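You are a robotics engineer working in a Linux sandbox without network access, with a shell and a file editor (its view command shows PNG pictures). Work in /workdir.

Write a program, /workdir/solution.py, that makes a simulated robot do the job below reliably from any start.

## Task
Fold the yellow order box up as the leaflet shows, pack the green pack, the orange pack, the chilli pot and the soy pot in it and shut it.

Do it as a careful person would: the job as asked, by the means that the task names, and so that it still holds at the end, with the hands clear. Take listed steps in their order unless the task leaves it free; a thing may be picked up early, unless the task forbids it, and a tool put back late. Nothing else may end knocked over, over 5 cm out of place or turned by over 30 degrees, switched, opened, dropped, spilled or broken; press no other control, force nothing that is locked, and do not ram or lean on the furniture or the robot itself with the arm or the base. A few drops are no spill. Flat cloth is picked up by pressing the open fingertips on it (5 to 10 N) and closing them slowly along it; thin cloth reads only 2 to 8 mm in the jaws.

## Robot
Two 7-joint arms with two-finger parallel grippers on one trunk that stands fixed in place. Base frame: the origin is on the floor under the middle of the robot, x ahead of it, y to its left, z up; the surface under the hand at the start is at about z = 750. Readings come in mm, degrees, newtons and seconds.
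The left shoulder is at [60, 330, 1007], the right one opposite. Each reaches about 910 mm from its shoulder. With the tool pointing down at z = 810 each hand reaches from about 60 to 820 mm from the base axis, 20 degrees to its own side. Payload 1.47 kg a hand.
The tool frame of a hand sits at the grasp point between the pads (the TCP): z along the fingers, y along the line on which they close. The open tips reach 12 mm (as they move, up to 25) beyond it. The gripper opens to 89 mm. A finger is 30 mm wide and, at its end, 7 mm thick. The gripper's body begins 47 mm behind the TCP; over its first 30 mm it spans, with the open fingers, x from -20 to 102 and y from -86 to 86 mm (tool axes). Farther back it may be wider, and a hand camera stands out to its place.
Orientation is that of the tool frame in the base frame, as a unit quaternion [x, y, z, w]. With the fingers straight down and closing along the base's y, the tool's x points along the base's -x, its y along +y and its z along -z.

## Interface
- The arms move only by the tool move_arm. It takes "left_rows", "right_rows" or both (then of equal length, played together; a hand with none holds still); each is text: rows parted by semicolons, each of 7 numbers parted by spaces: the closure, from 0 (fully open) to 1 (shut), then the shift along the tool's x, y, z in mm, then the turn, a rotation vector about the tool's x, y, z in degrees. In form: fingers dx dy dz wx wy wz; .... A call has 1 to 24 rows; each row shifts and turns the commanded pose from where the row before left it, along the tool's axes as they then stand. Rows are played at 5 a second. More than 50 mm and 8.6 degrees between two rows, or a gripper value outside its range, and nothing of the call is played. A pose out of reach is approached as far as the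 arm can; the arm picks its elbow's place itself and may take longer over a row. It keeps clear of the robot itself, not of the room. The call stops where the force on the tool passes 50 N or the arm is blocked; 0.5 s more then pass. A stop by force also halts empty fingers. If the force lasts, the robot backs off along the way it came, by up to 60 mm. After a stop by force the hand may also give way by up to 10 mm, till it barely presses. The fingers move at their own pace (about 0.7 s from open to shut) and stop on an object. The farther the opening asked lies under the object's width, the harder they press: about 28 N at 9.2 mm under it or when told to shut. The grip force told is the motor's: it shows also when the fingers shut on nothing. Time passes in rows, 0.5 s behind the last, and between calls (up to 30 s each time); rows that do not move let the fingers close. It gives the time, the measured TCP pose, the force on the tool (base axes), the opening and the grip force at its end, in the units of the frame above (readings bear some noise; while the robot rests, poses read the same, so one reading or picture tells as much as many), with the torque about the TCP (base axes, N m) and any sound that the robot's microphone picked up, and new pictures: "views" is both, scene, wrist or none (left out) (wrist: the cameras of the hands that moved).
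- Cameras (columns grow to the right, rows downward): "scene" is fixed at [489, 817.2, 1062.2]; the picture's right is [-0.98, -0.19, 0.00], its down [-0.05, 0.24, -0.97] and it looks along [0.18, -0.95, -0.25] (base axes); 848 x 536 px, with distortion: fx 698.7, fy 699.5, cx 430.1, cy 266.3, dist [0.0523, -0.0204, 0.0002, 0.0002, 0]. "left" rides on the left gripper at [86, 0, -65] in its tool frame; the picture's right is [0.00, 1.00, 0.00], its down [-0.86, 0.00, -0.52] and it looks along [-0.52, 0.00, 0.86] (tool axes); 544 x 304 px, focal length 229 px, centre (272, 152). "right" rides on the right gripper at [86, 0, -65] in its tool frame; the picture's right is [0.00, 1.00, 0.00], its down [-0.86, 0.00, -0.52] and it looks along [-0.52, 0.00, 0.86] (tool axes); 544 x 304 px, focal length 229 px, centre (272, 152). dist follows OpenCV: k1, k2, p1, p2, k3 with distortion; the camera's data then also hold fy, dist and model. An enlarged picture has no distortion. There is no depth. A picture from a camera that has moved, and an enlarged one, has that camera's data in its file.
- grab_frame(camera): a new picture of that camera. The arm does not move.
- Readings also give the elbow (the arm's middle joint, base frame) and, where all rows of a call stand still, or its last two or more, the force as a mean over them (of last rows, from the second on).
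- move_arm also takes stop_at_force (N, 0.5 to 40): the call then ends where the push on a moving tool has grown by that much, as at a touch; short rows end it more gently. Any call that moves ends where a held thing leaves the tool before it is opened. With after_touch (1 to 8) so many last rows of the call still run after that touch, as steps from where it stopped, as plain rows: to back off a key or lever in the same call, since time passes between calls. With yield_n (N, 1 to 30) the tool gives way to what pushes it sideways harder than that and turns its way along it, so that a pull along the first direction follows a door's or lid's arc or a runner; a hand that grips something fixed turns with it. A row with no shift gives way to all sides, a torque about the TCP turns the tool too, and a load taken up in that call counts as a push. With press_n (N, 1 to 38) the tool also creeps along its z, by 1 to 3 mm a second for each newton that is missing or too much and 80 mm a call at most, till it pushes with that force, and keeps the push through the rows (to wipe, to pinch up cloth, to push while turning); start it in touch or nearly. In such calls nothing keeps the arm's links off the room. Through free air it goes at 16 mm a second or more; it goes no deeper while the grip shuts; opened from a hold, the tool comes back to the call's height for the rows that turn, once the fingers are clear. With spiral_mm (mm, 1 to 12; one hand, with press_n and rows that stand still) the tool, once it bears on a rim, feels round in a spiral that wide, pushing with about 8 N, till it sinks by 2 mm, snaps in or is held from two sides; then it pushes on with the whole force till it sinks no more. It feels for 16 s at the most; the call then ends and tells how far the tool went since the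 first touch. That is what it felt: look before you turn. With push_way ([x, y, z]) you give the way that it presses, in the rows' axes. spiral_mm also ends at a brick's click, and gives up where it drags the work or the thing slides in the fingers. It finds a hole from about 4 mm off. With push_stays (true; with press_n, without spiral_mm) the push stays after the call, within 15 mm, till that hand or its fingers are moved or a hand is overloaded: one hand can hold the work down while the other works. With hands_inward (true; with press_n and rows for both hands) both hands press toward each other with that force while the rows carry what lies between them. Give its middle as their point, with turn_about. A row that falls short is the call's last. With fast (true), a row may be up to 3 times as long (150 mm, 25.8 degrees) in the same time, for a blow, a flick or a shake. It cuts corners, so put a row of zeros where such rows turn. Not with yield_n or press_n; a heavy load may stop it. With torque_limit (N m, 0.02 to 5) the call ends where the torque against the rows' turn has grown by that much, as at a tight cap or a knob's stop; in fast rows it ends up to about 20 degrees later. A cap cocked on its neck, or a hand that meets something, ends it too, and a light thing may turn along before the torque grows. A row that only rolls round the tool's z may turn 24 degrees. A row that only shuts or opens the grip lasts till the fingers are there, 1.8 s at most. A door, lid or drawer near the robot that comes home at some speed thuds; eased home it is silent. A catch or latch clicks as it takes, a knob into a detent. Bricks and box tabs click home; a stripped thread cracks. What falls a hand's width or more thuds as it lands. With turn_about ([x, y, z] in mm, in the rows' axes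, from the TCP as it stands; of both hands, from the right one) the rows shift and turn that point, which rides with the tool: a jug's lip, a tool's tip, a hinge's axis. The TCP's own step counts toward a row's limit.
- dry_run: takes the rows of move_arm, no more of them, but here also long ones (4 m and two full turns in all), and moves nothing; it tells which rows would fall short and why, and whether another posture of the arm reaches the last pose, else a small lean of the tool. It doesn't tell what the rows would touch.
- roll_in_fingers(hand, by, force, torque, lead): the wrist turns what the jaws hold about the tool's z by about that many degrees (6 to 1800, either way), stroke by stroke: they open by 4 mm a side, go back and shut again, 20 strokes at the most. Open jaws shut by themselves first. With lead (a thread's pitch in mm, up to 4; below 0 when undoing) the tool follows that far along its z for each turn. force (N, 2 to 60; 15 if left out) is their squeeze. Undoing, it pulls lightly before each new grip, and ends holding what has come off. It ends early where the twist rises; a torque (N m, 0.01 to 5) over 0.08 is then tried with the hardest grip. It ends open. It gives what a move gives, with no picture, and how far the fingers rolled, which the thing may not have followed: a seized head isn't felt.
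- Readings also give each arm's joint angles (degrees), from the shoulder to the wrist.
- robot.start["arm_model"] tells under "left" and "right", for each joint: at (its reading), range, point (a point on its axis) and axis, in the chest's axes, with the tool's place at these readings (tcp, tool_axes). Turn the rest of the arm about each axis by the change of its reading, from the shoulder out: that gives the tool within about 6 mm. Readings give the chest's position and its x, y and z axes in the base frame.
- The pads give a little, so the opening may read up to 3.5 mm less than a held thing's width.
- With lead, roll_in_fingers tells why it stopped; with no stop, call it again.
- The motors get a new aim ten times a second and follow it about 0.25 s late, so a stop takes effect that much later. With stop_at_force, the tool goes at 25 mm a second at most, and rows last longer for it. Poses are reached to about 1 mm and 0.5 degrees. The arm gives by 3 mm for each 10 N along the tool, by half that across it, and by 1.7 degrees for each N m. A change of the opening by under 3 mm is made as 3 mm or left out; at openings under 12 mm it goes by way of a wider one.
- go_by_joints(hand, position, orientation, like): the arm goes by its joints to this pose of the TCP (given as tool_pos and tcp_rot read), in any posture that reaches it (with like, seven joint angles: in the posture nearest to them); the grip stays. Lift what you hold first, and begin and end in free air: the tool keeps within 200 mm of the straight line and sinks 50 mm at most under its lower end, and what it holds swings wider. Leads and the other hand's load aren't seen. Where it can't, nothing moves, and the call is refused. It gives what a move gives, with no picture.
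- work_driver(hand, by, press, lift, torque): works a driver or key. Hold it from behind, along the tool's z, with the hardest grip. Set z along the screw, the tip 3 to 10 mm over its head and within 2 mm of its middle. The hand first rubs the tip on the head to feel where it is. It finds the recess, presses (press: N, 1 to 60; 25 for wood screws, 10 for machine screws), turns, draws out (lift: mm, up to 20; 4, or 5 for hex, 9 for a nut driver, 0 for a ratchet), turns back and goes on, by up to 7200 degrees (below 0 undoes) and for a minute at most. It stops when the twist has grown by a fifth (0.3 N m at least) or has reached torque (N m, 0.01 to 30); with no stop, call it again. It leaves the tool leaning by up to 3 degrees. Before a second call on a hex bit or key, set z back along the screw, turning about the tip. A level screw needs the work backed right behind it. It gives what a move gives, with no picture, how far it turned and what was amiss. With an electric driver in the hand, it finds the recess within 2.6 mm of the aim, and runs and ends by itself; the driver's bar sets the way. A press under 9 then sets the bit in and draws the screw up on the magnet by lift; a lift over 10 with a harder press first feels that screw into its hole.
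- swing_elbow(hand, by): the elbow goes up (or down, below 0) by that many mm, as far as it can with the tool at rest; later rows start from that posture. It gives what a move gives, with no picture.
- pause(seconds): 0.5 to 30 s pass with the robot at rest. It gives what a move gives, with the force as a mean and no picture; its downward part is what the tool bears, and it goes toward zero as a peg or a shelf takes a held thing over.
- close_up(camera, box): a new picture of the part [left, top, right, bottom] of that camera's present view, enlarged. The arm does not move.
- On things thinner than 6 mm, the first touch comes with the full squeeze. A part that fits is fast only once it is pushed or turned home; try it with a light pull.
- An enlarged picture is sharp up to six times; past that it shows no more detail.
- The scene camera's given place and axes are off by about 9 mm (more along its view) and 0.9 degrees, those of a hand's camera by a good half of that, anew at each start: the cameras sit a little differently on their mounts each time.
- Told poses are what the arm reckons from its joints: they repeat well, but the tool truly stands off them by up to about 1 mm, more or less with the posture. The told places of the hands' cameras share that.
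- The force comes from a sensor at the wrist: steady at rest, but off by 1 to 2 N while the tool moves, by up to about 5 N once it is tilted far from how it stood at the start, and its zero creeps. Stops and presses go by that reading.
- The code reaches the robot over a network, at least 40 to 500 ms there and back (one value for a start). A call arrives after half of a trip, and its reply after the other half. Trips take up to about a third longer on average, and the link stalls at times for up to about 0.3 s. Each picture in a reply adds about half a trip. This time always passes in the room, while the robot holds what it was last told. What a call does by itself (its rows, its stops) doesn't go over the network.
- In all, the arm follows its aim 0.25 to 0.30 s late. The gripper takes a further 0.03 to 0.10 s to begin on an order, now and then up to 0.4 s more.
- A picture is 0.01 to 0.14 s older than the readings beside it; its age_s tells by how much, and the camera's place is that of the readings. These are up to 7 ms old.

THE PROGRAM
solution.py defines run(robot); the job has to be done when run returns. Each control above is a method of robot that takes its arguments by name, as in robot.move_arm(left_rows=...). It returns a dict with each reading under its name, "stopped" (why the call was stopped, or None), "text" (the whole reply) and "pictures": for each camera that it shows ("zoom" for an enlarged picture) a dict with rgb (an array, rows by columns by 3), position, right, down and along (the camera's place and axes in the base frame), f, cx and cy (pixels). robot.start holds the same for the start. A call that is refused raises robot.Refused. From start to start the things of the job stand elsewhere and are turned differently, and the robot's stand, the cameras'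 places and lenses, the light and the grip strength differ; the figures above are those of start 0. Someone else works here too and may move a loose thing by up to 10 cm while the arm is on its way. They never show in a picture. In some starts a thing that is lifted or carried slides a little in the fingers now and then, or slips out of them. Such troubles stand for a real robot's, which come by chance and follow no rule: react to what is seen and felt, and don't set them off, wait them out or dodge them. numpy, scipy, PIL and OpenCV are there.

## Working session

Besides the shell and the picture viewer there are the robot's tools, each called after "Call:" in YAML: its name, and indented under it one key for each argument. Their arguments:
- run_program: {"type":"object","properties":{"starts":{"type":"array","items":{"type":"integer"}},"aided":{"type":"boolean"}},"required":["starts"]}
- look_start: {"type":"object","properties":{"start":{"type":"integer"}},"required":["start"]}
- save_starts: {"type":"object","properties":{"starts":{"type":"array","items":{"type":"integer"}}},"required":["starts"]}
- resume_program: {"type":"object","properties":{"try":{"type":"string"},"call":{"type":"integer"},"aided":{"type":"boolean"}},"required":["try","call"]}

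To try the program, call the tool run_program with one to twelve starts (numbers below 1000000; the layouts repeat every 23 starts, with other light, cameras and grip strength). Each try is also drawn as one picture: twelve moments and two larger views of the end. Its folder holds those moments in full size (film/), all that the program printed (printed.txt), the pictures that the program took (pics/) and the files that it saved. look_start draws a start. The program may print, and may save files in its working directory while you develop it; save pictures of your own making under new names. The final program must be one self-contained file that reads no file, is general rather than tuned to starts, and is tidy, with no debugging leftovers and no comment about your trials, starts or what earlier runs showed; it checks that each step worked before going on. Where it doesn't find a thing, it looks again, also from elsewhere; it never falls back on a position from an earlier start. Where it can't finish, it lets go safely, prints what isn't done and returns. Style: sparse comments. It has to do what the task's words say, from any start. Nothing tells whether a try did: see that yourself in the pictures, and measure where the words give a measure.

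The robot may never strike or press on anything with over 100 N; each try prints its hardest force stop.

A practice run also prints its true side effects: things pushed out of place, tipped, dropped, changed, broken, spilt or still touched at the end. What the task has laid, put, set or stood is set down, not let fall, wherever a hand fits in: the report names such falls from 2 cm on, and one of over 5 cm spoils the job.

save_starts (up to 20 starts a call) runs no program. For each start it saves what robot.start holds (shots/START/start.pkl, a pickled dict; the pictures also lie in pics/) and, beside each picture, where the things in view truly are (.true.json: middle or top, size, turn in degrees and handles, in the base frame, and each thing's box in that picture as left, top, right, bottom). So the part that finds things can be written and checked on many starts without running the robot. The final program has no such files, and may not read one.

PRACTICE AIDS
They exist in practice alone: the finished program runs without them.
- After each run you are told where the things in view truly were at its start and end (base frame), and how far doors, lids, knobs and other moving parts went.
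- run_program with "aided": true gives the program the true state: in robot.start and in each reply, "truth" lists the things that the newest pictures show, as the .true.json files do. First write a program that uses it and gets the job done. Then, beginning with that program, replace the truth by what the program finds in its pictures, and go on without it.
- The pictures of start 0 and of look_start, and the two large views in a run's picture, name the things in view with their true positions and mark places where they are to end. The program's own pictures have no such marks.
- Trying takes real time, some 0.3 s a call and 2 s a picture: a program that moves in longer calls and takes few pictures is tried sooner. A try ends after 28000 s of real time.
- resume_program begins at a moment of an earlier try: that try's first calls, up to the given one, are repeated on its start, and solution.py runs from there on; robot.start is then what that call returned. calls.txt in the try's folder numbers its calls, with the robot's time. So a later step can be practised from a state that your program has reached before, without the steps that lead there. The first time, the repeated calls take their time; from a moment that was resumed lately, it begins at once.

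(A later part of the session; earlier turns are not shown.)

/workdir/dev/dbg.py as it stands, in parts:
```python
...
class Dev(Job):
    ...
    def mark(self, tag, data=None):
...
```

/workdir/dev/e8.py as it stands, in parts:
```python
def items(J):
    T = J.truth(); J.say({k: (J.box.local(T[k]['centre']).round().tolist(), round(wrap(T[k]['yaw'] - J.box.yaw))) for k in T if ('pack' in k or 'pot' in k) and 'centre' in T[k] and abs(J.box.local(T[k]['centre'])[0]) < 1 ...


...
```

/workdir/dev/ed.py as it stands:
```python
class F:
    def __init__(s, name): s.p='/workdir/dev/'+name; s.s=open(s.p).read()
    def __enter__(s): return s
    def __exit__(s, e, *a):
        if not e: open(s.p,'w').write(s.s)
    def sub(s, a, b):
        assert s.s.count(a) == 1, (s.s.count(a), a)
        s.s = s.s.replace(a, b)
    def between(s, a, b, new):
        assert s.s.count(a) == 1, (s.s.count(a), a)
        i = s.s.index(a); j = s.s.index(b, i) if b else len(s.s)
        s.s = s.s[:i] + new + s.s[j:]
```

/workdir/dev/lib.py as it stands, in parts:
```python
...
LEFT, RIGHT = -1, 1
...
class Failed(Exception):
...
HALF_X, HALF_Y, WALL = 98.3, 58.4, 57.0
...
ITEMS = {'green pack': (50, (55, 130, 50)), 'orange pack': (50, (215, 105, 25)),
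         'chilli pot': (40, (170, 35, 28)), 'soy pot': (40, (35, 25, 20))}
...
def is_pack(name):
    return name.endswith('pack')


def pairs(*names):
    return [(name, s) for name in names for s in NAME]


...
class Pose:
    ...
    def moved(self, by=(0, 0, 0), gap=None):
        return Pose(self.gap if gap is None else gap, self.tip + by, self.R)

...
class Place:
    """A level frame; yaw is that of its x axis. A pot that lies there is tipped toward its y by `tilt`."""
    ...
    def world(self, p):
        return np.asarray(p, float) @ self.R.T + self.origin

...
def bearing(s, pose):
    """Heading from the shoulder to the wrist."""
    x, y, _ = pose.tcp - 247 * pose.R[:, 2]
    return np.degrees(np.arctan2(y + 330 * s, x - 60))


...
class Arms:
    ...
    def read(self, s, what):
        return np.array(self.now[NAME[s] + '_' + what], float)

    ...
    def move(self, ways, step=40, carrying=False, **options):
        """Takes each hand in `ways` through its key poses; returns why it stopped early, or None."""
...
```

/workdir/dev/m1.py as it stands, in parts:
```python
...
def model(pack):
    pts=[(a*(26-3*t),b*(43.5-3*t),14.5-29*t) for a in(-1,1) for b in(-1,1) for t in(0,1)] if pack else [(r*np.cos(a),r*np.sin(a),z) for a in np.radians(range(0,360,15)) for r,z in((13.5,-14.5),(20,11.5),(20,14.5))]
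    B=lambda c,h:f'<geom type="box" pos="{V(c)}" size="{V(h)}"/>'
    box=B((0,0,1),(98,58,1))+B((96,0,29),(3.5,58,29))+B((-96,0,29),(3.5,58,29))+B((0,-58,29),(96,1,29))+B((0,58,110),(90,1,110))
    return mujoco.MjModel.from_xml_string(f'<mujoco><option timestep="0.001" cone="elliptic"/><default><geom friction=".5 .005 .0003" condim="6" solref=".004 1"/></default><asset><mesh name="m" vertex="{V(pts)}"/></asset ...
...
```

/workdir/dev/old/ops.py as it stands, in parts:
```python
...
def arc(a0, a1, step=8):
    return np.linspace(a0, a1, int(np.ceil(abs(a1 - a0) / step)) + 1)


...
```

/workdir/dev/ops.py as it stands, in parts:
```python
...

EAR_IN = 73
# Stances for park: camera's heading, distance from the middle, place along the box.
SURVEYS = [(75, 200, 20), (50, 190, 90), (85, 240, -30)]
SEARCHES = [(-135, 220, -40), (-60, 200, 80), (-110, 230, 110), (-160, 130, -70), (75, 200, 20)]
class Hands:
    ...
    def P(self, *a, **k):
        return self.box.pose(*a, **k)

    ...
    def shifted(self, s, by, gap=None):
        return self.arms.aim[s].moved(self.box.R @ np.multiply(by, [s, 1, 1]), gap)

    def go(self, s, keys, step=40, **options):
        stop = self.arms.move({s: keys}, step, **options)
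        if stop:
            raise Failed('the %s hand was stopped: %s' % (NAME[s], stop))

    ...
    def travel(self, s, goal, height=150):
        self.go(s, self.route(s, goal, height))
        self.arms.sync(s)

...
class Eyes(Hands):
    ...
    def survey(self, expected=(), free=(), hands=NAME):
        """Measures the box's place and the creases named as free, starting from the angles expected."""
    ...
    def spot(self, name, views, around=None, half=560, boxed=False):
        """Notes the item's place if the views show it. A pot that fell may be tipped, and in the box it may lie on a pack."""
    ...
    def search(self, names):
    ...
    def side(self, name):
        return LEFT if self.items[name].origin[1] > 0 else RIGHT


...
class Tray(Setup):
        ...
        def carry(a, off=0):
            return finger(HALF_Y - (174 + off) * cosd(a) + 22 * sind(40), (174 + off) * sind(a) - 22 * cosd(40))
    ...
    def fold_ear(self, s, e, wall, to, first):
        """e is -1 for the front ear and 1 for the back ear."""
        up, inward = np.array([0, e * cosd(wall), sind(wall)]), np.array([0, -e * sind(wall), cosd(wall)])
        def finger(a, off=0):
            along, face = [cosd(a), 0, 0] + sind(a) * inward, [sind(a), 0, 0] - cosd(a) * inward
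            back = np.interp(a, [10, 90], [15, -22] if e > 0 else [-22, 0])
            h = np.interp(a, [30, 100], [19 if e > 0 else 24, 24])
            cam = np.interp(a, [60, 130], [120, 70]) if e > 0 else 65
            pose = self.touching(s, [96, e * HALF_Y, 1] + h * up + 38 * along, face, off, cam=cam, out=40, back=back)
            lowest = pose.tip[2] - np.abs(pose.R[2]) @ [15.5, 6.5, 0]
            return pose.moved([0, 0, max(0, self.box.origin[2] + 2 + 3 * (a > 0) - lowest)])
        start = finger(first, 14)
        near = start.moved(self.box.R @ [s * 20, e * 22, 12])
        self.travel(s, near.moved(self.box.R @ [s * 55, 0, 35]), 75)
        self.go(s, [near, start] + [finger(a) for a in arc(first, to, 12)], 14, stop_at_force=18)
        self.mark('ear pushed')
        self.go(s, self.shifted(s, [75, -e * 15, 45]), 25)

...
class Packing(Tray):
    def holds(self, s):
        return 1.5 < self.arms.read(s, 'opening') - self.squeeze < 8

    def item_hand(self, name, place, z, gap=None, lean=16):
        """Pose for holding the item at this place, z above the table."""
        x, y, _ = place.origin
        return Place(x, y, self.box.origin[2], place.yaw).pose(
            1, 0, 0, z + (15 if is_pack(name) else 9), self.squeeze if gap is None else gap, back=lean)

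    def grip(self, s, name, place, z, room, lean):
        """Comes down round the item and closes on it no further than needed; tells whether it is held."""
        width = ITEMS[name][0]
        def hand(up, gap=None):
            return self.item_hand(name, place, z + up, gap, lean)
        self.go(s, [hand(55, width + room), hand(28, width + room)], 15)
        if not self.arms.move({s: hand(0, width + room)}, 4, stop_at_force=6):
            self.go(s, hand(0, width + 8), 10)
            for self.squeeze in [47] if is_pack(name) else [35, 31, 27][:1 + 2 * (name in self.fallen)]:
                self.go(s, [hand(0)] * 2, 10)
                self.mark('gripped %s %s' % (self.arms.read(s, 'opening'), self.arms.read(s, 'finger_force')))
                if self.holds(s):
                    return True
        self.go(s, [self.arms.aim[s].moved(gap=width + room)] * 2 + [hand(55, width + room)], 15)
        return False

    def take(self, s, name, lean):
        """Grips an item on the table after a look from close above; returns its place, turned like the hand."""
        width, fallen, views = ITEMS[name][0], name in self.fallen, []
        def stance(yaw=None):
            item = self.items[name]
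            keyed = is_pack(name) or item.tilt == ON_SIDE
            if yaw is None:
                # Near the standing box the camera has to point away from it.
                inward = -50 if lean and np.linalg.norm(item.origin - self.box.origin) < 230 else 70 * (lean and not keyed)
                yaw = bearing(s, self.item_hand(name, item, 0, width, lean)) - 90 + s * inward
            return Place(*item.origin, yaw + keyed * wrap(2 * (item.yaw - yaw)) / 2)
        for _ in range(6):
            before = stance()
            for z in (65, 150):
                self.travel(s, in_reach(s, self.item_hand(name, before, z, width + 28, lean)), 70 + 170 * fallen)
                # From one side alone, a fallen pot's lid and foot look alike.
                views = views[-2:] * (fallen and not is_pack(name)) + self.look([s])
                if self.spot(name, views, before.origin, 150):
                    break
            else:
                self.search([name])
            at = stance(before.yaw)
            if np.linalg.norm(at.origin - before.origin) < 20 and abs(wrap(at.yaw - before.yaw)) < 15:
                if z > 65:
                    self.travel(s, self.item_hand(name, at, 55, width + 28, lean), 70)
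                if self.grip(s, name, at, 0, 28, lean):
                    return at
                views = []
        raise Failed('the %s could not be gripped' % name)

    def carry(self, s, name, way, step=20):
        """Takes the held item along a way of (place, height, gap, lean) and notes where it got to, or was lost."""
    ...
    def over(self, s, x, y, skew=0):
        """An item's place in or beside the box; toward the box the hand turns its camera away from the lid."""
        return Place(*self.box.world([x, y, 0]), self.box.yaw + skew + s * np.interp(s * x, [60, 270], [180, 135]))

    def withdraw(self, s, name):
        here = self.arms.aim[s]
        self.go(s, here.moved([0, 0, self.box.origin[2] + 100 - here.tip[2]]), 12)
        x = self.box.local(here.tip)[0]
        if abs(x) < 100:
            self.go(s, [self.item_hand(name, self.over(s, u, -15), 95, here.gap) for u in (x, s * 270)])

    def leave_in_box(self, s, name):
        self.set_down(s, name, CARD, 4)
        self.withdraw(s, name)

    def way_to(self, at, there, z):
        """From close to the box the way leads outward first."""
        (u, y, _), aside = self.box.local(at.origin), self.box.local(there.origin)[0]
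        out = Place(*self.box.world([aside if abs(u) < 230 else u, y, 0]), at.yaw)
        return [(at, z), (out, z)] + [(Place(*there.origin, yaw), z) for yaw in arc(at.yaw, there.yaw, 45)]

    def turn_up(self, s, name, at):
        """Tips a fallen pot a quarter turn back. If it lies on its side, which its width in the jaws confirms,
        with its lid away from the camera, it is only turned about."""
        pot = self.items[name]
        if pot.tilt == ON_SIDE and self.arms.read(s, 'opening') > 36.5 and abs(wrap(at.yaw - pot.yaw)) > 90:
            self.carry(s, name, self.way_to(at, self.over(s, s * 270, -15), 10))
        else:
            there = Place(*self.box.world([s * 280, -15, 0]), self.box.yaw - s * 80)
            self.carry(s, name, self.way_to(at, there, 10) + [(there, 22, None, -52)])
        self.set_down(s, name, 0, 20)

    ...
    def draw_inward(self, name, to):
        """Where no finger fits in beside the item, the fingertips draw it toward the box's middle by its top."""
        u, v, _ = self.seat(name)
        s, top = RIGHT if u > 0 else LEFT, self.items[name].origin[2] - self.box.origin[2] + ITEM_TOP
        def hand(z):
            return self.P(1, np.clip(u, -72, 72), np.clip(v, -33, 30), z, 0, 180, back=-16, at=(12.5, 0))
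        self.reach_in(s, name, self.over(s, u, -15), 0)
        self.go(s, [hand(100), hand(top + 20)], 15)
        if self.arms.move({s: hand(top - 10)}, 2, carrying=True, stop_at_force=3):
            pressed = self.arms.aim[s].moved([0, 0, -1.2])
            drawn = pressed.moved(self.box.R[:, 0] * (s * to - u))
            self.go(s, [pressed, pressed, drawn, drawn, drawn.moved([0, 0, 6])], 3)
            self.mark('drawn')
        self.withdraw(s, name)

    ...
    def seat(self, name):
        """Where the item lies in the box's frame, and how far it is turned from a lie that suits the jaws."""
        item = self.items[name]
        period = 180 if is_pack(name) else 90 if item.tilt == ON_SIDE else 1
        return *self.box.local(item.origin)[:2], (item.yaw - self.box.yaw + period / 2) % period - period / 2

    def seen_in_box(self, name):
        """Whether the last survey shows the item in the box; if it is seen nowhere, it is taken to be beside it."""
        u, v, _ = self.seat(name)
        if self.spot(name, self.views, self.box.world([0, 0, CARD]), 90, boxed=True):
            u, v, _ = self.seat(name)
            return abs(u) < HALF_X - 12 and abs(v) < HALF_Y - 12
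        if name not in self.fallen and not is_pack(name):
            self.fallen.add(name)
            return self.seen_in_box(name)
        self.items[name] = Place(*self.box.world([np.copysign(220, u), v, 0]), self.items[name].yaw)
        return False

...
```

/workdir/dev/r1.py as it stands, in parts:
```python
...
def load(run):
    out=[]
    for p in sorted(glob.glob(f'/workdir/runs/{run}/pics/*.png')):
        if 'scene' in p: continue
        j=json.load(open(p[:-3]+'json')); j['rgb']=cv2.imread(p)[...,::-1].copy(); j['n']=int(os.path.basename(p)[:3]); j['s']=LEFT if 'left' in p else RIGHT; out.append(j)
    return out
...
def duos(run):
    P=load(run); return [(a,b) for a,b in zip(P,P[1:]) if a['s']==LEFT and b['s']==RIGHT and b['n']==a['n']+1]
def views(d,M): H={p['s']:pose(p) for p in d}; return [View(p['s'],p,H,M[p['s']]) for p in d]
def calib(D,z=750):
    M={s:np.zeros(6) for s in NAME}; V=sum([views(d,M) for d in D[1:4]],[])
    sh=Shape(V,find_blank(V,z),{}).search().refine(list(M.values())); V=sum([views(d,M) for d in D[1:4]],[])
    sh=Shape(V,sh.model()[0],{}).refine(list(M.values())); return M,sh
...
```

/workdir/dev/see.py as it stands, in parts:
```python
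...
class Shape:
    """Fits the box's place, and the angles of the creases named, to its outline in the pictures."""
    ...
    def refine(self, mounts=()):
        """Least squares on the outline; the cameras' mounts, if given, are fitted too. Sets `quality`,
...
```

```bash
cd /workdir && mkdir -p bak11 && cp dev/{lib,see,ops,job,dbg}.py bak11/ && python3 - <<'E'
import sys; sys.path.insert(0,'dev')
from ed import F
with F('ops.py') as f:
    f.between('    def grip(self, s, name, place, z, room, lean):','    def take(self, s, name, lean):','''    def close_on(self, s, name):
        """Closes the jaws on the item no further than needed; tells whether it is held."""
        self.go(s, self.arms.aim[s].moved(gap=ITEMS[name][0] + 8), 10)
        for self.squeeze in [47] if is_pack(name) else [35, 31, 27][:1 + 2 * (name in self.fallen)]:
            self.go(s, [self.arms.aim[s].moved(gap=self.squeeze)] * 2, 10)
            self.mark('gripped %s %s' % (self.arms.read(s, 'opening'), self.arms.read(s, 'finger_force')))
            if self.holds(s):
                return True
        return False

    def grip(self, s, name, place, z, room, lean):
        def hand(up):
            return self.item_hand(name, place, z + up, ITEMS[name][0] + room, lean)
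        self.go(s, [hand(55), hand(28)], 15)
        if not self.arms.move({s: hand(0)}, 4, stop_at_force=6) and self.close_on(s, name):
            return True
        self.go(s, [self.arms.aim[s].moved(gap=hand(0).gap)] * 2 + [hand(55)], 15)
        return False

    def draw_by_top(self, s, by):
        """The shut fingertips come down on an item and draw it along the box's x."""
        if self.arms.move({s: self.arms.aim[s].moved([0, 0, -30])}, 2, carrying=True, stop_at_force=3):
            pressed = self.arms.aim[s].moved([0, 0, -1.2])
            drawn = pressed.moved(self.box.R[:, 0] * by)
            self.go(s, [pressed, pressed, drawn, drawn, drawn.moved([0, 0, 6])], 3)
            self.mark('drawn')

    def make_room(self, s, name):
        """A hand over an item close to the box would meet the wall or the wing, so a leaning one slides it out."""
        item, (u, v, _) = self.items[name], self.seat(name)
        if np.hypot(max(abs(u) - 139, 0), max(v - HALF_Y, -95)) > 140:
            return
        if s * u < HALF_X:
            raise Failed('the box is in the way of the %s' % name)
        self.mark('ROOM %d %d' % (u, v))
        def hand(u, z, gap):
            return self.P(s, u - 6, v, z, gap, 90, 40)
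        z, gap = (57, 0) if is_pack(name) else (13, 68)
        self.travel(s, hand(ASIDE, 60, gap), 100)
        self.go(s, [hand(ASIDE, z, gap), hand(s * u, z, gap)], 15)
        if is_pack(name):
            self.draw_by_top(s, s * ASIDE - u)
        elif self.close_on(s, name):
            self.go(s, hand(ASIDE, z, self.squeeze), 12)
        self.go(s, [self.shifted(s, by, gap) for by in ([0, 0, 0], [0, 0, 0], [30, 0, 36])] + [hand(ASIDE + 30, 80, gap)], 15)
        self.items[name] = Place(*self.box.world([s * ASIDE, v, 0]), item.yaw, item.tilt)

''')
    f.sub('''                # Near the standing box the camera has to point away from it.
                inward = -50 if lean and np.linalg.norm(item.origin - self.box.origin) < 230 else 70 * (lean and not keyed)
                yaw = bearing(s, self.item_hand(name, item, 0, width, lean)) - 90 + s * inward
''','''                yaw = bearing(s, self.item_hand(name, item, 0, width, lean)) - 90 + 70 * s * (lean and not keyed)
''')
    f.sub('''        for _ in range(6):
            before = stance()
''','''        for _ in range(6):
            if self.angles:
                self.make_room(s, name)
            before = stance()
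''')
    f.sub("if self.spot(name, views, before.origin, 150):","if self.spot(name, views, before.origin, 150 + 30 * fallen):")
    f.between('    def way_to(self, at, there, z):','    def turn_up(','''    def way_to(self, at, there, z):
        return [(at, z)] * 2 + [(Place(*there.origin, yaw), z) for yaw in arc(at.yaw, there.yaw, 45)]

''')
    f.between("        if self.arms.move({s: hand(top - 10)}, 2, carrying=True, stop_at_force=3):","        self.withdraw(s, name)\n\n    def shift_in_box","        self.draw_by_top(s, s * to - u)\n")
    f.sub("np.copysign(220, u)","np.copysign(ASIDE, u)")
    f.sub("EAR_IN = 73\n","EAR_IN = 73\nASIDE = 285\n")
E
diff bak11/ops.py dev/ops.py | grep -c '^[<>]'
sed -n 243,262p runs/061_start180/calls.txt | tr '\n' ';'; sed -n 276,294p runs/061_start180/calls.txt | tr '\n' ';'; echo
cat > dev/r2.py <<'E'
import sys; __name__='x'
exec(open('/workdir/dev/r1.py').read().replace("sorted(glob.glob(f'/workdir/runs/{run}/pics/*.png'))","sorted(glob.glob(f'/workdir/runs/{run}/pics/???_*.png'))"))
for run,g in (('061_start180',Place(535,-20,750,-90)),('061_start182',Place(480,62,750,-90))):
    D=duos(run); print([d[0]['n'] for d in D][:22]); M,sh=calib(D); print(sh.quality,np.round(list(M.values()),1).tolist())
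    A=dict.fromkeys(['front','back']+pairs('outer','top','inner','front ear','back ear'),90)
    for d in D:
        if 280<d[0]['n']<402:
            sh=Shape(views(d,M),g,A,[]).search().refine(); g=sh.model()[0]; print(d[0]['n'],round(sh.quality,2),g.origin.round(1),round(g.yaw,1))
E
python3 dev/r2.py
```

```text
79
243 675.2 s move_arm;244 675.4 s grab_frame;245 677.5 s move_arm;246 679.8 s move_arm;247 680.9 s move_arm;248 682.3 s move_arm;249 687.9 s move_arm;250 689.8 s move_arm;251 692.0 s move_arm;252 692.9 s move_arm;253 699.0 s move_arm;254 703.0 s move_arm;255 703.2 s grab_frame;256 703.6 s grab_frame;257 708.5 s move_arm;258 708.8 s grab_frame;259 713.8 s move_arm;260 714.0 s grab_frame;261 720.2 s move_arm;262 721.4 s move_arm;276 754.4 s grab_frame;277 760.3 s move_arm;278 760.5 s grab_frame;279 762.6 s move_arm;280 764.7 s move_arm;281 765.9 s move_arm;282 767.4 s move_arm;283 773.0 s move_arm;284 777.6 s move_arm;285 779.2 s move_arm;286 780.2 s move_arm;287 782.2 s move_arm;288 787.7 s move_arm;289 791.7 s move_arm;290 793.9 s go_by_joints;291 796.0 s move_arm;292 796.2 s grab_frame;293 796.6 s grab_frame;294 802.6 s move_arm;
[8, 22, 27, 35, 85, 95, 110, 124, 151, 196, 234, 285, 300, 321, 339, 357, 376, 395, 414, 427, 440, 459]
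0.947136563876652 [[0.5, -0.1, -1.4, -0.5, 0.9, 0.2], [-6.8, 0.8, -10.1, -4.1, -4.7, 7.9]]
285 0.85 [536.  -15.8 750. ] -88.8
300 0.83 [536.  -16.1 750. ] -88.7
321 0.84 [536.1 -15.9 750. ] -88.7
339 0.76 [535.9 -17.1 750. ] -88.9
357 0.71 [527.8 -36.  750. ] -85.1
376 0.74 [531.  -35.3 750. ] -85.8
395 0.77 [533.6 -34.5 750. ] -87.0
[10, 24, 29, 40, 97, 105, 117, 129, 155, 200, 212, 223, 261, 316, 334, 352, 381, 400, 405, 414, 422, 431]
0.9690501600853789 [[1.4, 4.3, 1.8, 2.3, -3.7, -1.0], [-7.5, 0.4, -8.3, -5.2, -1.2, -4.2]]
316 0.87 [482.4  63.4 750. ] -88.2
334 0.88 [482.4  63.3 750. ] -88.1
352 0.85 [482.5  63.4 750. ] -88.1
381 0.88 [482.4  63.7 750. ] -88.1
400 0.86 [482.4  63.3 750. ] -88.0
```

```bash
cd /workdir && cat > dev/x5.py <<'E'

FIRST = 5
class X5(Job):
    tricks = {}
    def __init__(self, robot):
        super().__init__(robot)
        self.a = robot.start['clock'] < 830
        M, box, self.robot.n, gx = ([[0.5, -0.1, -1.4, -0.5, 0.9, 0.2], [-6.8, 0.8, -10.1, -4.1, -4.7, 7.9]], (535.9, -17.1, 750, -88.9), 291, 533) if self.a else (
            [[1.4, 4.3, 1.8, 2.3, -3.7, -1.0], [-7.5, 0.4, -8.3, -5.2, -1.2, -4.2]], (482.4, 63.3, 750, -88), 349, 410)
        self.mounts = {LEFT: np.array(M[0]), RIGHT: np.array(M[1])}; self.box = Place(*box)
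        self.goal = Place(gx, box[1], 750, -90); self.edge = Place(*self.goal.world([0, -85, 0]), -90)
        self.angles = dict.fromkeys(['front', 'back'] + pairs('outer', 'top', 'inner', 'front ear', 'back ear'), 90)
    def carry_in(self, name, x, y):
        kind = (self.tricks.get(name) or [None]).pop(0); s = self.side(name)
        if not kind: return super().carry_in(name, x, y)
        say('INJECT', name, kind); _, u, v, z = kind
        if kind[0] == 'drop':
            at = self.take(s, name, 16)
            way = [(self.over(s, s * max(a, u), b), c) for a, b, c in ((170, -15, 72), (u, -15, 72), (u, v, z))]
            self.carry(s, name, self.way_to(at, self.over(s, s * 270, -15), 38) + way)
            self.go(s, [self.arms.aim[s].moved(gap=ITEMS[name][0] + 14)] * 3)
            self.go(s, [self.item_hand(name, self.over(s, s * a, -15), 95, 60) for a in (u, 270)])
        else:
            self.make_room(s, name); self.survey(); self.spot(name, self.views, self.items[name].origin, 100); u0, v0, _ = self.seat(name)
            H = lambda u, v, z, g: self.P(s, u - 6, v, z, g, 90, 40)
            self.travel(s, H(s * u0, v0, 60, 68), 100); self.go(s, H(s * u0, v0, 13, 68), 15); self.close_on(s, name)
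            self.go(s, [H(200, v, 13, self.squeeze), H(u, v, 13, self.squeeze)] + [H(u, v, 13, 60)] * 3 + [H(285, v, 20, 60)], 10)
            self.items[name] = Place(*self.box.world([s * u, v, 0]), 0)
        self.fallen.add(name)
    def pack(self, name, x, y):
        if name not in self.done: super().pack(name, x, y)
    def spread(self):
        if self.a: super().spread()
    def fill(self):
        name = 'orange pack' if self.a else 'soy pot'; self.done = ['green pack'] if self.a else list(ITEMS)[:3]
        for n, u, v in zip(ITEMS, (-42, 42, -1, 1), (4, 4, 28, -19)): self.items[n] = Place(*self.box.world([u, v, 0]), 90)
        if self.a: self.items.update({'chilli pot': Place(717, 294, 750, 0), 'soy pot': Place(729, -454, 750, 0)})
        self.fallen.add(name); self.survey(); say('in box', self.seen_in_box(name), self.seat(name))
        self.tricks = {'chilli pot': [('drop', 116, -15, 72), ('plant', 121, 58, 0)], 'soy pot': [('drop', 128, -15, 72), ('plant', 121, 62, 0)]} if self.a else {}
        super().fill()
Job = X5
E
./mkdev dev/x5.py; grep -h "edge" runs/0*_start{21,44,67,90}/log.txt | head -2 | cut -c1-80
```

```text
30 edge [295.4 150.  749.6] -90.0:  | box [0 0 0] 0 tilt 0 | err [1 0] J 27,-20,
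## laying the blank at the table's edgegrep: runs/0*_start44/log.txt: No such file or directory
grep: runs/0*_start67/log.txt: No such file or directory
```

Call:
resume_program:
  try: "061_start180"
  call: 291
  aided: true

```text
start 180: the program ran to its end; ended at 1716 s after 356 calls; force stops 0; side effects: none; picture: runs/062_start180/film.png
truly, at the start (base frame, mm): yellow order box middle [620.0, -182.0, 751.0], turned -89.0 degrees; green pack middle [575.0, 209.0, 764.0], turned -76.0 degrees; yellow order box inside top [624.0, -182.0, 752.0], turned -89.0 degrees; orange pack middle [612.0, -455.0, 764.0], turned -99.0 degrees; chilli pot middle [718.0, 188.0, 764.0], turned -61.0 degrees; soy pot middle [729.0, -454.0, 764.0], turned -87.0 degrees; yellow order box right front ear middle [537.0, -306.0, 751.0], turned to -0.0 degrees (shut 90.0, open 0.0); yellow order box right inner wall middle [624.0, -370.0, 751.0], turned to 0.0 degrees (shut 90.0, open 0.0); yellow order box right wall top middle [624.0, -340.0, 751.0], turned to 0.0 degrees (shut 90.0, open 0.0); yellow order box right outer wall middle [623.0, -309.0, 751.0], turned to -0.0 degrees (shut 90.0, open 0.0); yellow order box right back ear middle [708.0, -302.0, 751.0], turned to 0.0 degrees (shut 90.0, open 0.0); yellow order box front wall middle [533.0, -184.0, 751.0], turned to 0.0 degrees (shut 90.0, open 0.0); yellow order box left front ear middle [532.0, -63.0, 751.0], turned to -0.0 degrees (shut 90.0, open 0.0); yellow order box left inner wall middle [615.0, 6.0, 751.0], turned to 0.0 degrees (shut 90.0, open 0.0); yellow order box left wall top middle [616.0, -24.0, 751.0], turned to 0.0 degrees (shut 90.0, open 0.0); yellow order box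 left outer wall middle [617.0, -55.0, 751.0], turned to -0.0 degrees (shut 90.0, open 0.0)
truly, at the end (base frame, mm): yellow order box left wall top middle [537.0, 77.0, 808.0], turned to 90.0 degrees (shut 90.0, open 0.0); yellow order box right wall top middle [534.0, -115.0, 808.0], turned to 86.5 degrees (shut 90.0, open 0.0); yellow order box left outer wall middle [537.0, 80.0, 780.0], turned to 89.5 degrees (shut 90.0, open 0.0); yellow order box left lid wing middle [536.0, 66.0, 785.0], turned to 103.2 degrees (shut 90.0, open 0.0); yellow order box right outer wall middle [534.0, -117.0, 780.0], turned to 89.5 degrees (shut 90.0, open 0.0); yellow order box left inner wall middle [537.0, 75.0, 780.0], turned to 89.6 degrees (shut 90.0, open 0.0); yellow order box right lid wing middle [533.0, -107.0, 785.0], turned to 96.0 degrees (shut 90.0, open 0.0); yellow order box right inner wall middle [534.0, -112.0, 780.0], turned to 92.8 degrees (shut 90.0, open 0.0); yellow order box lid middle [536.0, -19.0, 806.0], turned to 91.2 degrees (shut 90.0, open 0.0); yellow order box back wall middle [593.0, -20.0, 780.0], turned to 90.9 degrees (shut 90.0, open 0.0); yellow order box front wall middle [477.0, -18.0, 779.0], turned to 89.3 degrees (shut 90.0, open 0.0)
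truly, parts that move: yellow order box right front ear turns from 90 (shut) to 0 (open) degrees: -0 at the start, -0 to 160.5 on the way, 89.5 at the end; yellow order box right inner wall turns from 90 (shut) to 0 (open) degrees: 0 at the start, -0.3 to 112.8 on the way, 92.8 at the end; yellow order box right wall top turns from 90 (shut) to 0 (open) degrees: 0 at the start, -0.3 to 88.8 on the way, 86.5 at the end; yellow order box right outer wall turns from 90 (shut) to 0 (open) degrees: -0 at the start, -0 to 90.4 on the way, 89.5 at the end; yellow order box right back ear turns from 90 (shut) to 0 (open) degrees: 0 at the start, -59.7 to 146.5 on the way, 89.5 at the end; yellow order box front wall turns from 90 (shut) to 0 (open) degrees: 0 at the start, 0 to 134.7 on the way, 89.3 at the end; yellow order box left front ear turns from 90 (shut) to 0 (open) degrees: -0 at the start, -0 to 158.3 on the way, 89.5 at the end; yellow order box left inner wall turns from 90 (shut) to 0 (open) degrees: 0 at the start, 0 to 90 on the way, 89.6 at the end
The box is folded, packed and shut.
```

```bash
cd /workdir && sed '/## folding/,$d' runs/062_start180/log.txt | sed 's/ z 1[0-9]* 1[0-9]* t .*//' | cut -c1-135
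```

```text
## packing
293 SURVEY q 0.77 at [536. -17.] -89 : Ltop=90 Rtop=86 Louter=90 Router=90 Lbe=90 Linner=90 | box [-1 -1  0] -0 | J 6,0,70,91 0,0,69,87
293 spot orange pack 0.19 at [ 507. -202.] e [-20. -53.] -53 tilt 0/0 z 752/764 yaw 27 F
in box False (np.float64(285.0), np.float64(3.955332958701734), np.float64(-1.1314923079685855))
295 spot orange pack 0.73 at [ 528. -146.] e [1. 3.] -3 tilt 0/0 z 750/764 yaw 77 F
296 ROOM 128 -10: Rbe=90 Rinner=93 Rfe=90 | box [-1 -1  0] -0 | J 6,0,70,91 -1,1,67,2 Ry -318
303 drawn: front=89 back=89 | box [-1 -1  0] -0 | J 6,0,70,91 -6,48,61,42 Ry -355
307 spot orange pack 0.51 at [ 554. -317.] e [ 22. -12.] -180 tilt 0/0 z 750/764 yaw 238 F
309 spot orange pack 0.75 at [ 534. -305.] e [ 2. -0.] 0 tilt 0/0 z 750/764 yaw 58 F
311 spot orange pack 0.61 at [ 533. -305.] e [1. 0.] -1 tilt 0/0 z 750/764 yaw 57 F
316 gripped 50.1 17.9:  | box [-1 -1  0] -0 | J 6,0,70,91 -2,11,56,25 Ry -361
319 carried True:  | box [-1 -1  0] -0 | J 6,0,70,91 23,-34,28,-123 Ry -327
329 SURVEY q 0.82 at [536. -16.] -89 : Lfe=90 | box [ 0 -1  0] -0 | J 6,0,70,91 0,0,70,88 Ry -322
329 spot orange pack 0.84 at [542. -62.] e [-0. -3.] 0 tilt 0/0 z 752/766 yaw 271 F
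INJECT chilli pot ('drop', 116, -15, 72)
338 spot chilli pot 0.60 at [718. 292.] e [ 1. -2.]  tilt 0/0 z 750/764 yaw 0 
343 gripped 38.4 10.3:  | box [ 0 -1  0] -0 | J 11,-24,74,-49 9,-1,26,-124 Ry -323
346 carried True:  | box [ 0 -1  0] -0 | J 32,-32,33,-111 9,-1,26,-124 Ry -323
356 SURVEY q 0.76 at [536. -17.] -89 :  | box [ 0 -1  0] -0 | J 0,0,70,91 9,-1,70,89 Ry -323
356 spot chilli pot 1.29 at [504. 180.] e [-8.  8.]  tilt 79/180 z 750/764 yaw 73 F
INJECT chilli pot ('plant', 121, 58, 0)
357 ROOM -197 -27:  | box [ 0 -1  0] -0 | J 0,0,70,91 9,-1,70,89 Ry -315
362 gripped 35.3 0.0:  | box [ 0 -1  0] -0 | J -6,64,48,42 9,-1,70,89 Ry -315
364 gripped 32.8 6.1:  | box [ 0 -1  0] -0 | J -6,64,48,42 9,-1,70,89 Ry -315
369 SURVEY q 0.80 at [536. -17.] -89 :  | box [ 0 -1  0] -0 | J 2,0,70,91 9,-1,70,89 Ry -315
369 spot chilli pot 1.28 at [501. 269.] e [-1. 11.]  tilt 79/180 z 750/765 yaw 27 F
374 gripped 35.3 0.1:  | box [ 0 -1  0] -0 | J -14,58,55,37 9,-1,70,89 Ry -315
376 gripped 32.5 3.5:  | box [ 0 -1  0] -0 | J -14,58,55,37 9,-1,70,89 Ry -315
378 gripped 31.9 15.0:  | box [ 0 -1  0] -0 | J -14,58,55,37 9,-1,70,89 Ry -315
383 SURVEY q 0.81 at [535. -20.] -89 :  | box [ 0 -1  0] -1 | J -7,0,70,91 9,-1,70,89 Ry -315
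383 spot chilli pot 0.96 at [592.  98.] e [ 0. -2.]  tilt 180/180 z 750/764 yaw 0 F
384 ROOM -116 58:  | box [ 0 -1  0] -1 | J -7,0,70,91 9,-1,70,89 Ry -315
389 gripped 37.2 4.8:  | box [ 4 -2  0] -1 | J -4,62,47,54 9,-1,70,89 Ry -315
394 spot chilli pot 0.89 at [590. 267.] e [-1.  0.]  tilt 79/180 z 750/765 yaw 27 F
399 gripped 35.3 0.0:  | box [ 4 -2  0] -1 | J -3,-12,56,-43 9,-1,70,89 Ry -315
401 gripped 33.9 10.2:  | box [ 4 -2  0] -1 | J -3,-12,56,-43 9,-1,70,89 Ry -315
404 carried True:  | box [ 4 -2  0] -1 | J -36,-32,59,134 9,-1,70,89 Ry -315
411 SURVEY q 0.77 at [534. -24.] -90 :  | box [ 0 -1  0] -0 | J 0,0,69,91 9,-1,70,89 Ry -315
414 spot chilli pot 1.04 at [506. 242.] e [-5.  0.]  tilt 79/79 z 750/767 yaw 73 F
417 spot chilli pot 1.36 at [513. 245.] e [2. 3.]  tilt 79/79 z 750/767 yaw 347 F
420 spot chilli pot 1.70 at [513. 246.] e [2. 4.]  tilt 79/79 z 750/767 yaw 340 F
425 gripped 38.4 10.5:  | box [ 0 -1  0] -0 | J 1,22,42,56 9,-1,70,89 Ry -315
427 carried True:  | box [ 0 -1  0] -0 | J -16,-44,65,141 9,-1,70,89 Ry -315
434 SURVEY q 0.76 at [534. -24.] -90 :  | box [ 0 -1  0] -0 | J 0,0,70,92 9,-1,70,89 Ry -315
437 spot chilli pot 0.63 at [516. 244.] e [ 0. -2.]  tilt 0/0 z 750/764 yaw -7 F
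442 gripped 38.4 9.7:  | box [ 0 -1  0] -0 | J 2,-18,49,-40 9,-1,70,89 Ry -315
445 carried True:  | box [ 0 -1  0] -0 | J 17,-32,36,-118 9,-1,70,89 Ry -315
453 SURVEY q 0.78 at [534. -24.] -90 :  | box [ 0 -1  0] -0 | J 4,0,70,92 9,-1,70,89 Ry -315
453 spot chilli pot 0.77 at [564. -21.] e [1. 3.]  tilt 0/0 z 752/766 yaw 0 F
INJECT soy pot ('drop', 128, -15, 72)
456 spot soy pot 0.72 at [ 728. -454.] e [-1.  0.]  tilt 0/0 z 750/764 yaw 0 
461 gripped 38.1 9.6:  | box [ 0 -1  0] -0 | J 4,0,70,92 9,-24,73,-61 Ry -370
464 carried True:  | box [ 0 -1  0] -0 | J 4,0,70,92 33,-27,30,-119 Ry -367
472 SURVEY q 0.85 at [534. -24.] -90 :  | box [ 0 -1  0] -0 | J 4,0,70,92 0,0,69,87 Ry -323
472 spot soy pot 1.00 at [ 474. -164.] e [-5. -2.]  tilt 79/79 z 750/768 yaw 100 F
INJECT soy pot ('plant', 121, 62, 0)
473 ROOM 139 -60:  | box [ 0 -1  0] -0 | J 4,0,70,92 0,0,69,87 Ry -313
478 gripped 34.7 0.0:  | box [ 0 -1  0] -0 | J 4,0,70,92 -5,65,46,41 Ry -343
480 gripped 31.6 1.6:  | box [ 0 -1  0] -0 | J 4,0,70,92 -5,65,46,41 Ry -308
482 gripped 31.1 15.5:  | box [ 0 -1  0] -0 | J 4,0,70,92 -5,65,46,41 Ry -308
487 SURVEY q 0.84 at [534. -24.] -90 :  | box [ 0 -1  0] -0 | J 4,0,70,92 0,0,69,87 Ry -348
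487 spot soy pot 1.36 at [ 469. -309.] e [-6. -1.]  tilt 79/79 z 750/767 yaw 93 F
492 gripped 34.7 0.0:  | box [ 0 -1  0] -0 | J 4,0,70,92 -18,54,59,32 Ry -343
494 gripped 31.1 1.0:  | box [ 0 -1  0] -0 | J 4,0,70,92 -18,54,59,32 Ry -339
496 gripped 29.1 5.9:  | box [ 0 -1  0] -0 | J 4,0,70,92 -18,54,59,32 Ry -339
503 SURVEY q 0.82 at [534. -24.] -90 :  | box [-1 -1  0] -0 | J 4,0,70,92 0,0,69,87 Ry -339
503 spot soy pot 0.74 at [ 595. -142.] e [-4.  1.]  tilt 79/79 z 750/767 yaw 87 F
504 ROOM 119 59:  | box [-1 -1  0] -0 | J 4,0,70,92 0,0,69,87 Ry -313
509 gripped 35.3 0.0:  | box [-5 -2  0] -0 | J 4,0,70,92 2,55,49,54 Ry -362
511 gripped 31.6 0.6:  | box [-5 -2  0] -0 | J 4,0,70,92 2,55,49,54 Ry -312
513 gripped 28.8 6.1:  | box [-5 -2  0] -0 | J 4,0,70,92 2,55,49,54 Ry -312
518 spot soy pot 0.98 at [ 592. -307.] e [-7.  2.]  tilt 79/79 z 750/767 yaw 80 F
523 gripped 38.4 10.3:  | box [-5 -2  0] -0 | J 4,0,70,92 0,3,65,9 Ry -372
526 carried True:  | box [-5 -2  0] -0 | J 4,0,70,92 13,-37,25,-95 Ry -330
534 SURVEY q 0.82 at [533. -19.] -89 :  | box [ 0 -1  0] -1 | J 4,0,70,92 0,0,69,86 Ry -331
537 spot soy pot 1.00 at [ 519. -294.] e [ 4. -3.]  tilt 79/79 z 750/767 yaw 233 F
540 spot soy pot 1.23 at [ 519. -294.] e [ 4. -3.]  tilt 79/79 z 750/767 yaw 233 F
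545 gripped 38.4 9.5:  | box [ 0 -1  0] -1 | J 4,0,70,92 0,12,53,28 Ry -329
547 carried True:  | box [ 0 -1  0] -1 | J 4,0,70,92 -21,-47,59,139 Ry -329
554 SURVEY q 0.81 at [533. -19.] -89 :  | box [ 0 -1  0] -1 | J 4,0,70,92 0,0,69,87 Ry -312
557 spot soy pot 0.86 at [ 522. -290.] e [-0.  0.]  tilt 0/0 z 750/764 yaw 0 F
562 gripped 38.1 9.7:  | box [ 0 -1  0] -1 | J 4,0,70,92 0,-17,48,-41 Ry -319
565 carried True:  | box [ 0 -1  0] -1 | J 4,0,70,92 18,-33,29,-117 Ry -301
573 SURVEY q 0.83 at [533. -19.] -89 :  | box [ 0 -1  0] -1 | J 4,0,70,92 6,0,69,87 Ry -322
573 spot soy pot 0.76 at [517. -17.] e [1. 2.]  tilt 0/0 z 752/766 yaw 0 F
573 spot green pack 0.66 at [538.  45.] e [1. 2.] 0 tilt 0/0 z 752/766 yaw 91 
573 spot orange pack 0.81 at [539. -84.] e [-1. -2.] 1 tilt 0/0 z 752/766 yaw 271 F
573 spot chilli pot 0.79 at [563. -18.] e [1. 2.]  tilt 0/0 z 752/766 yaw 0 F
573 spot soy pot 0.76 at [517. -17.] e [1. 2.]  tilt 0/0 z 752/766 yaw 0 F
573 spot green pack 0.66 at [538.  45.] e [1. 2.] 0 tilt 0/0 z 752/766 yaw 91 
573 spot orange pack 0.81 at [539. -84.] e [-1. -2.] 1 tilt 0/0 z 752/766 yaw 271 F
580 drawn:  | box [ 0 -1  0] -1 | J 15,-31,29,-121 6,0,69,87 Ry -315
589 drawn:  | box [ 0 -1  0] -1 | J 8,-21,39,-102 14,-28,26,-127 Ry -323
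597 SURVEY q 0.82 at [533. -19.] -89 :  | box [ 0 -1  0] -1 | J 5,0,70,92 5,0,69,88 Ry -321
597 spot green pack 0.79 at [538.  24.] e [ 1. -2.] 0 tilt 0/0 z 752/766 yaw 89 
597 spot orange pack 0.83 at [539. -63.] e [-0.  2.] -1 tilt 0/0 z 752/766 yaw 271 F
597 spot chilli pot 0.79 at [563. -16.] e [1. 3.]  tilt 0/0 z 752/766 yaw 0 F
597 spot soy pot 0.75 at [517. -21.] e [ 1. -2.]  tilt 0/0 z 752/766 yaw 0 F
597 spot green pack 0.71 at [538.  30.] e [1. 4.] 0 tilt 0/0 z 752/766 yaw 89 
597 spot orange pack 0.81 at [539. -68.] e [-0. -3.] -1 tilt 0/0 z 752/766 yaw 271 F
```

```bash
cd /workdir; sed -i 's/349, 410)/349, 380)/' dev/x5.py && ./mkdev dev/x5.py; python3 - <<'E'
import glob,json,os,numpy as np
for r in ('056_start115','056_start124','056_start130','057_start154','060_start168','061_start173','061_start178','061_start180'):
    P=sorted((int(os.path.basename(p).split('_')[0]),p) for p in glob.glob(f'runs/{r}/pics/*.json') if 'scene' not in p and 'true' not in p)
    o=[]
    for n,p in P:
        j=json.load(open(p)); c=np.array(j['position']); a=np.array(j['along'])
        if 230<n<(345 if '180' in r else 999) and c[2]<900: t=c[:2]+a[:2]/np.linalg.norm(a[:2])*105; o.append('%d%s(%d,%d)'%(n,p.split('_')[-1][0],*t))
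    print(r,*o)
E
```

```text
056_start115
056_start124
056_start130
057_start154 326l(599,348) 344l(523,199) 346l(521,130) 353l(520,131) 355l(507,230) 374r(604,-397) 401l(694,289) 423r(707,-407)
060_start168 322l(374,418) 335l(400,391) 337l(382,418) 354r(397,-296) 378l(486,415) 398r(499,-288)
061_start173 301l(576,337) 318r(602,-390) 334r(508,-288) 338r(508,-285) 350r(507,-288) 367r(514,-288) 391l(709,293) 415r(705,-351)
061_start178 316l(422,342) 330l(454,250) 332l(437,298) 351r(432,-430) 366r(478,-221) 368r(480,-261) 395l(581,333) 422r(584,-458) 437r(479,-286) 440r(431,-306) 443r(428,-296) 461r(479,-296) 479r(481,-296) 482r(477,-283) 496r(479,-296) 498r(465,-258)
061_start180 288l(574,340) 303l(516,242) 308l(507,273) 324r(610,-458) 342r(526,-237) 344r(527,-145)
```

Call:
resume_program:
  try: "061_start182"
  call: 349
  aided: true

```text
start 182: the program ran to its end; ended at 1293 s after 172 calls; force stops 0; side effects: none; picture: runs/063_start182/film.png
truly, at the start (base frame, mm): yellow order box middle [439.0, 115.0, 751.0], turned -92.0 degrees; green pack middle [419.0, 393.0, 764.0], turned -101.0 degrees; yellow order box inside top [443.0, 115.0, 752.0], turned -92.0 degrees; orange pack middle [437.0, -202.0, 764.0], turned -70.0 degrees; chilli pot middle [557.0, 396.0, 764.0], turned -79.0 degrees; soy pot middle [549.0, -250.0, 764.0], turned -69.0 degrees; yellow order box left inner wall middle [445.0, 303.0, 751.0], turned to 0.0 degrees (shut 90.0, open 0.0); yellow order box left wall top middle [444.0, 273.0, 751.0], turned to 0.0 degrees (shut 90.0, open 0.0); yellow order box left outer wall middle [443.0, 242.0, 751.0], turned to -0.0 degrees (shut 90.0, open 0.0); yellow order box right inner wall middle [432.0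, -73.0, 751.0], turned to 0.0 degrees (shut 90.0, open 0.0); yellow order box right wall top middle [433.0, -43.0, 751.0], turned to 0.0 degrees (shut 90.0, open 0.0); yellow order box left back ear middle [528.0, 234.0, 751.0], turned to 0.0 degrees (shut 90.0, open 0.0); yellow order box left front ear middle [357.0, 240.0, 751.0], turned to -0.0 degrees (shut 90.0, open 0.0); yellow order box right outer wall middle [434.0, -12.0, 751.0], turned to -0.0 degrees (shut 90.0, open 0.0); yellow order box right back ear middle [520.0, -9.0, 751.0], turned to 0.0 degrees (shut 90.0, open 0.0); yellow order box right front ear middle [349.0, -4.0, 751.0], turned to -0.0 degrees (shut 90.0, open 0.0)
truly, at the end (base frame, mm): yellow order box left wall top middle [480.0, 164.0, 808.0], turned to 92.6 degrees (shut 90.0, open 0.0); yellow order box right wall top middle [485.0, -28.0, 808.0], turned to 85.9 degrees (shut 90.0, open 0.0); yellow order box left outer wall middle [480.0, 166.0, 780.0], turned to 89.6 degrees (shut 90.0, open 0.0); yellow order box right outer wall middle [485.0, -31.0, 780.0], turned to 89.5 degrees (shut 90.0, open 0.0); yellow order box right lid wing middle [484.0, -20.0, 785.0], turned to 96.0 degrees (shut 90.0, open 0.0); yellow order box left lid wing middle [479.0, 153.0, 785.0], turned to 103.2 degrees (shut 90.0, open 0.0); yellow order box left inner wall middle [480.0, 162.0, 780.0], turned to 87.4 degrees (shut 90.0, open 0.0); yellow order box right inner wall middle [485.0, -25.0, 780.0], turned to 93.4 degrees (shut 90.0, open 0.0); yellow order box lid middle [483.0, 68.0, 806.0], turned to 91.0 degrees (shut 90.0, open 0.0); yellow order box back wall middle [541.0, 69.0, 780.0], turned to 91.1 degrees (shut 90.0, open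 0.0); yellow order box front wall middle [424.0, 66.0, 779.0], turned to 89.3 degrees (shut 90.0, open 0.0); yellow order box tuck flap middle [426.0, 67.0, 778.0], turned to 88.6 degrees (shut 90.0, open 0.0); box leaflet middle [871.0, 87.0, 883.0], turned -83.0 degrees
truly, parts that move: yellow order box left inner wall turns from 90 (shut) to 0 (open) degrees: 0 at the start, 0 to 102.6 on the way, 87.4 at the end; yellow order box left wall top turns from 90 (shut) to 0 (open) degrees: 0 at the start, 0 to 103.5 on the way, 92.6 at the end; yellow order box left outer wall turns from 90 (shut) to 0 (open) degrees: -0 at the start, -0 to 90.4 on the way, 89.6 at the end; yellow order box right inner wall turns from 90 (shut) to 0 (open) degrees: 0 at the start, -0.1 to 116.1 on the way, 93.4 at the end; yellow order box right wall top turns from 90 (shut) to 0 (open) degrees: 0 at the start, -0.3 to 88.1 on the way, 85.9 at the end; yellow order box left back ear turns from 90 (shut) to 0 (open) degrees: 0 at the start, -57.2 to 146.7 on the way, 89.5 at the end; yellow order box left front ear turns from 90 (shut) to 0 (open) degrees: -0 at the start, -0 to 159.5 on the way, 89.5 at the end; yellow order box right outer wall turns from 90 (shut) to 0 (open) degrees: -0 at the start, -0 to 90.4 on the way, 89.5 at the end
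The box is folded, packed and shut.
```

```bash
cd /workdir; sed '/## folding/,$d' runs/063_start182/log.txt | grep -E "soy|ROOM|carried|STOP|INTERR" | sed 's/ z 1[0-9]* 1[0-9]* t .*//' | cut -c1-120 | head -24
```

```text
351 spot soy pot 0.73 at [544. -51.] e [5. 2.]  tilt 79/79 z 750/767 yaw 280 F
352 ROOM 116 57:  | box [ 0 -1  0] 0 | J 1,0,67,83 0,0,68,98 Ry 0 z 0 0 t 862
366 spot soy pot 0.84 at [ 560. -217.] e [12.  3.]  tilt 79/79 z 750/767 yaw 80 F
368 spot soy pot 1.20 at [ 559. -216.] e [11.  4.]  tilt 79/79 z 750/767 yaw 67 F
376 carried True:  | box [-6 -2  0] 0 | J 1,0,67,83 8,-35,27,-85 Ry -304
387 spot soy pot 0.80 at [ 479. -211.] e [-8.  2.]  tilt 79/79 z 750/767 yaw 60 F
390 spot soy pot 1.31 at [ 480. -209.] e [-7.  4.]  tilt 79/79 z 750/767 yaw 67 F
397 carried True:  | box [ 0 -1  0] -0 | J 1,0,67,83 10,-36,27,-84 Ry -302
408 spot soy pot 1.01 at [ 474. -202.] e [ 2. -4.]  tilt 79/79 z 750/767 yaw 220 F
411 spot soy pot 1.26 at [ 474. -202.] e [ 2. -4.]  tilt 79/79 z 750/767 yaw 220 F
418 carried True:  | box [0 0 0] -0 | J 1,0,67,83 -14,-42,68,145 Ry -300
428 spot soy pot 0.87 at [ 472. -202.] e [-2.  1.]  tilt 0/0 z 750/764 yaw -7 F
436 carried True:  | box [ 0 -1  0] -0 | J 1,0,67,83 11,-30,33,-110 Ry -272
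444 spot soy pot 0.83 at [463.  66.] e [ 1. -2.]  tilt 0/0 z 752/766 yaw 0 F
444 spot soy pot 0.83 at [463.  66.] e [ 1. -2.]  tilt 0/0 z 752/766 yaw 0 F
470 spot soy pot 0.82 at [463.  67.] e [ 1. -1.]  tilt 0/0 z 752/766 yaw 0 F
```

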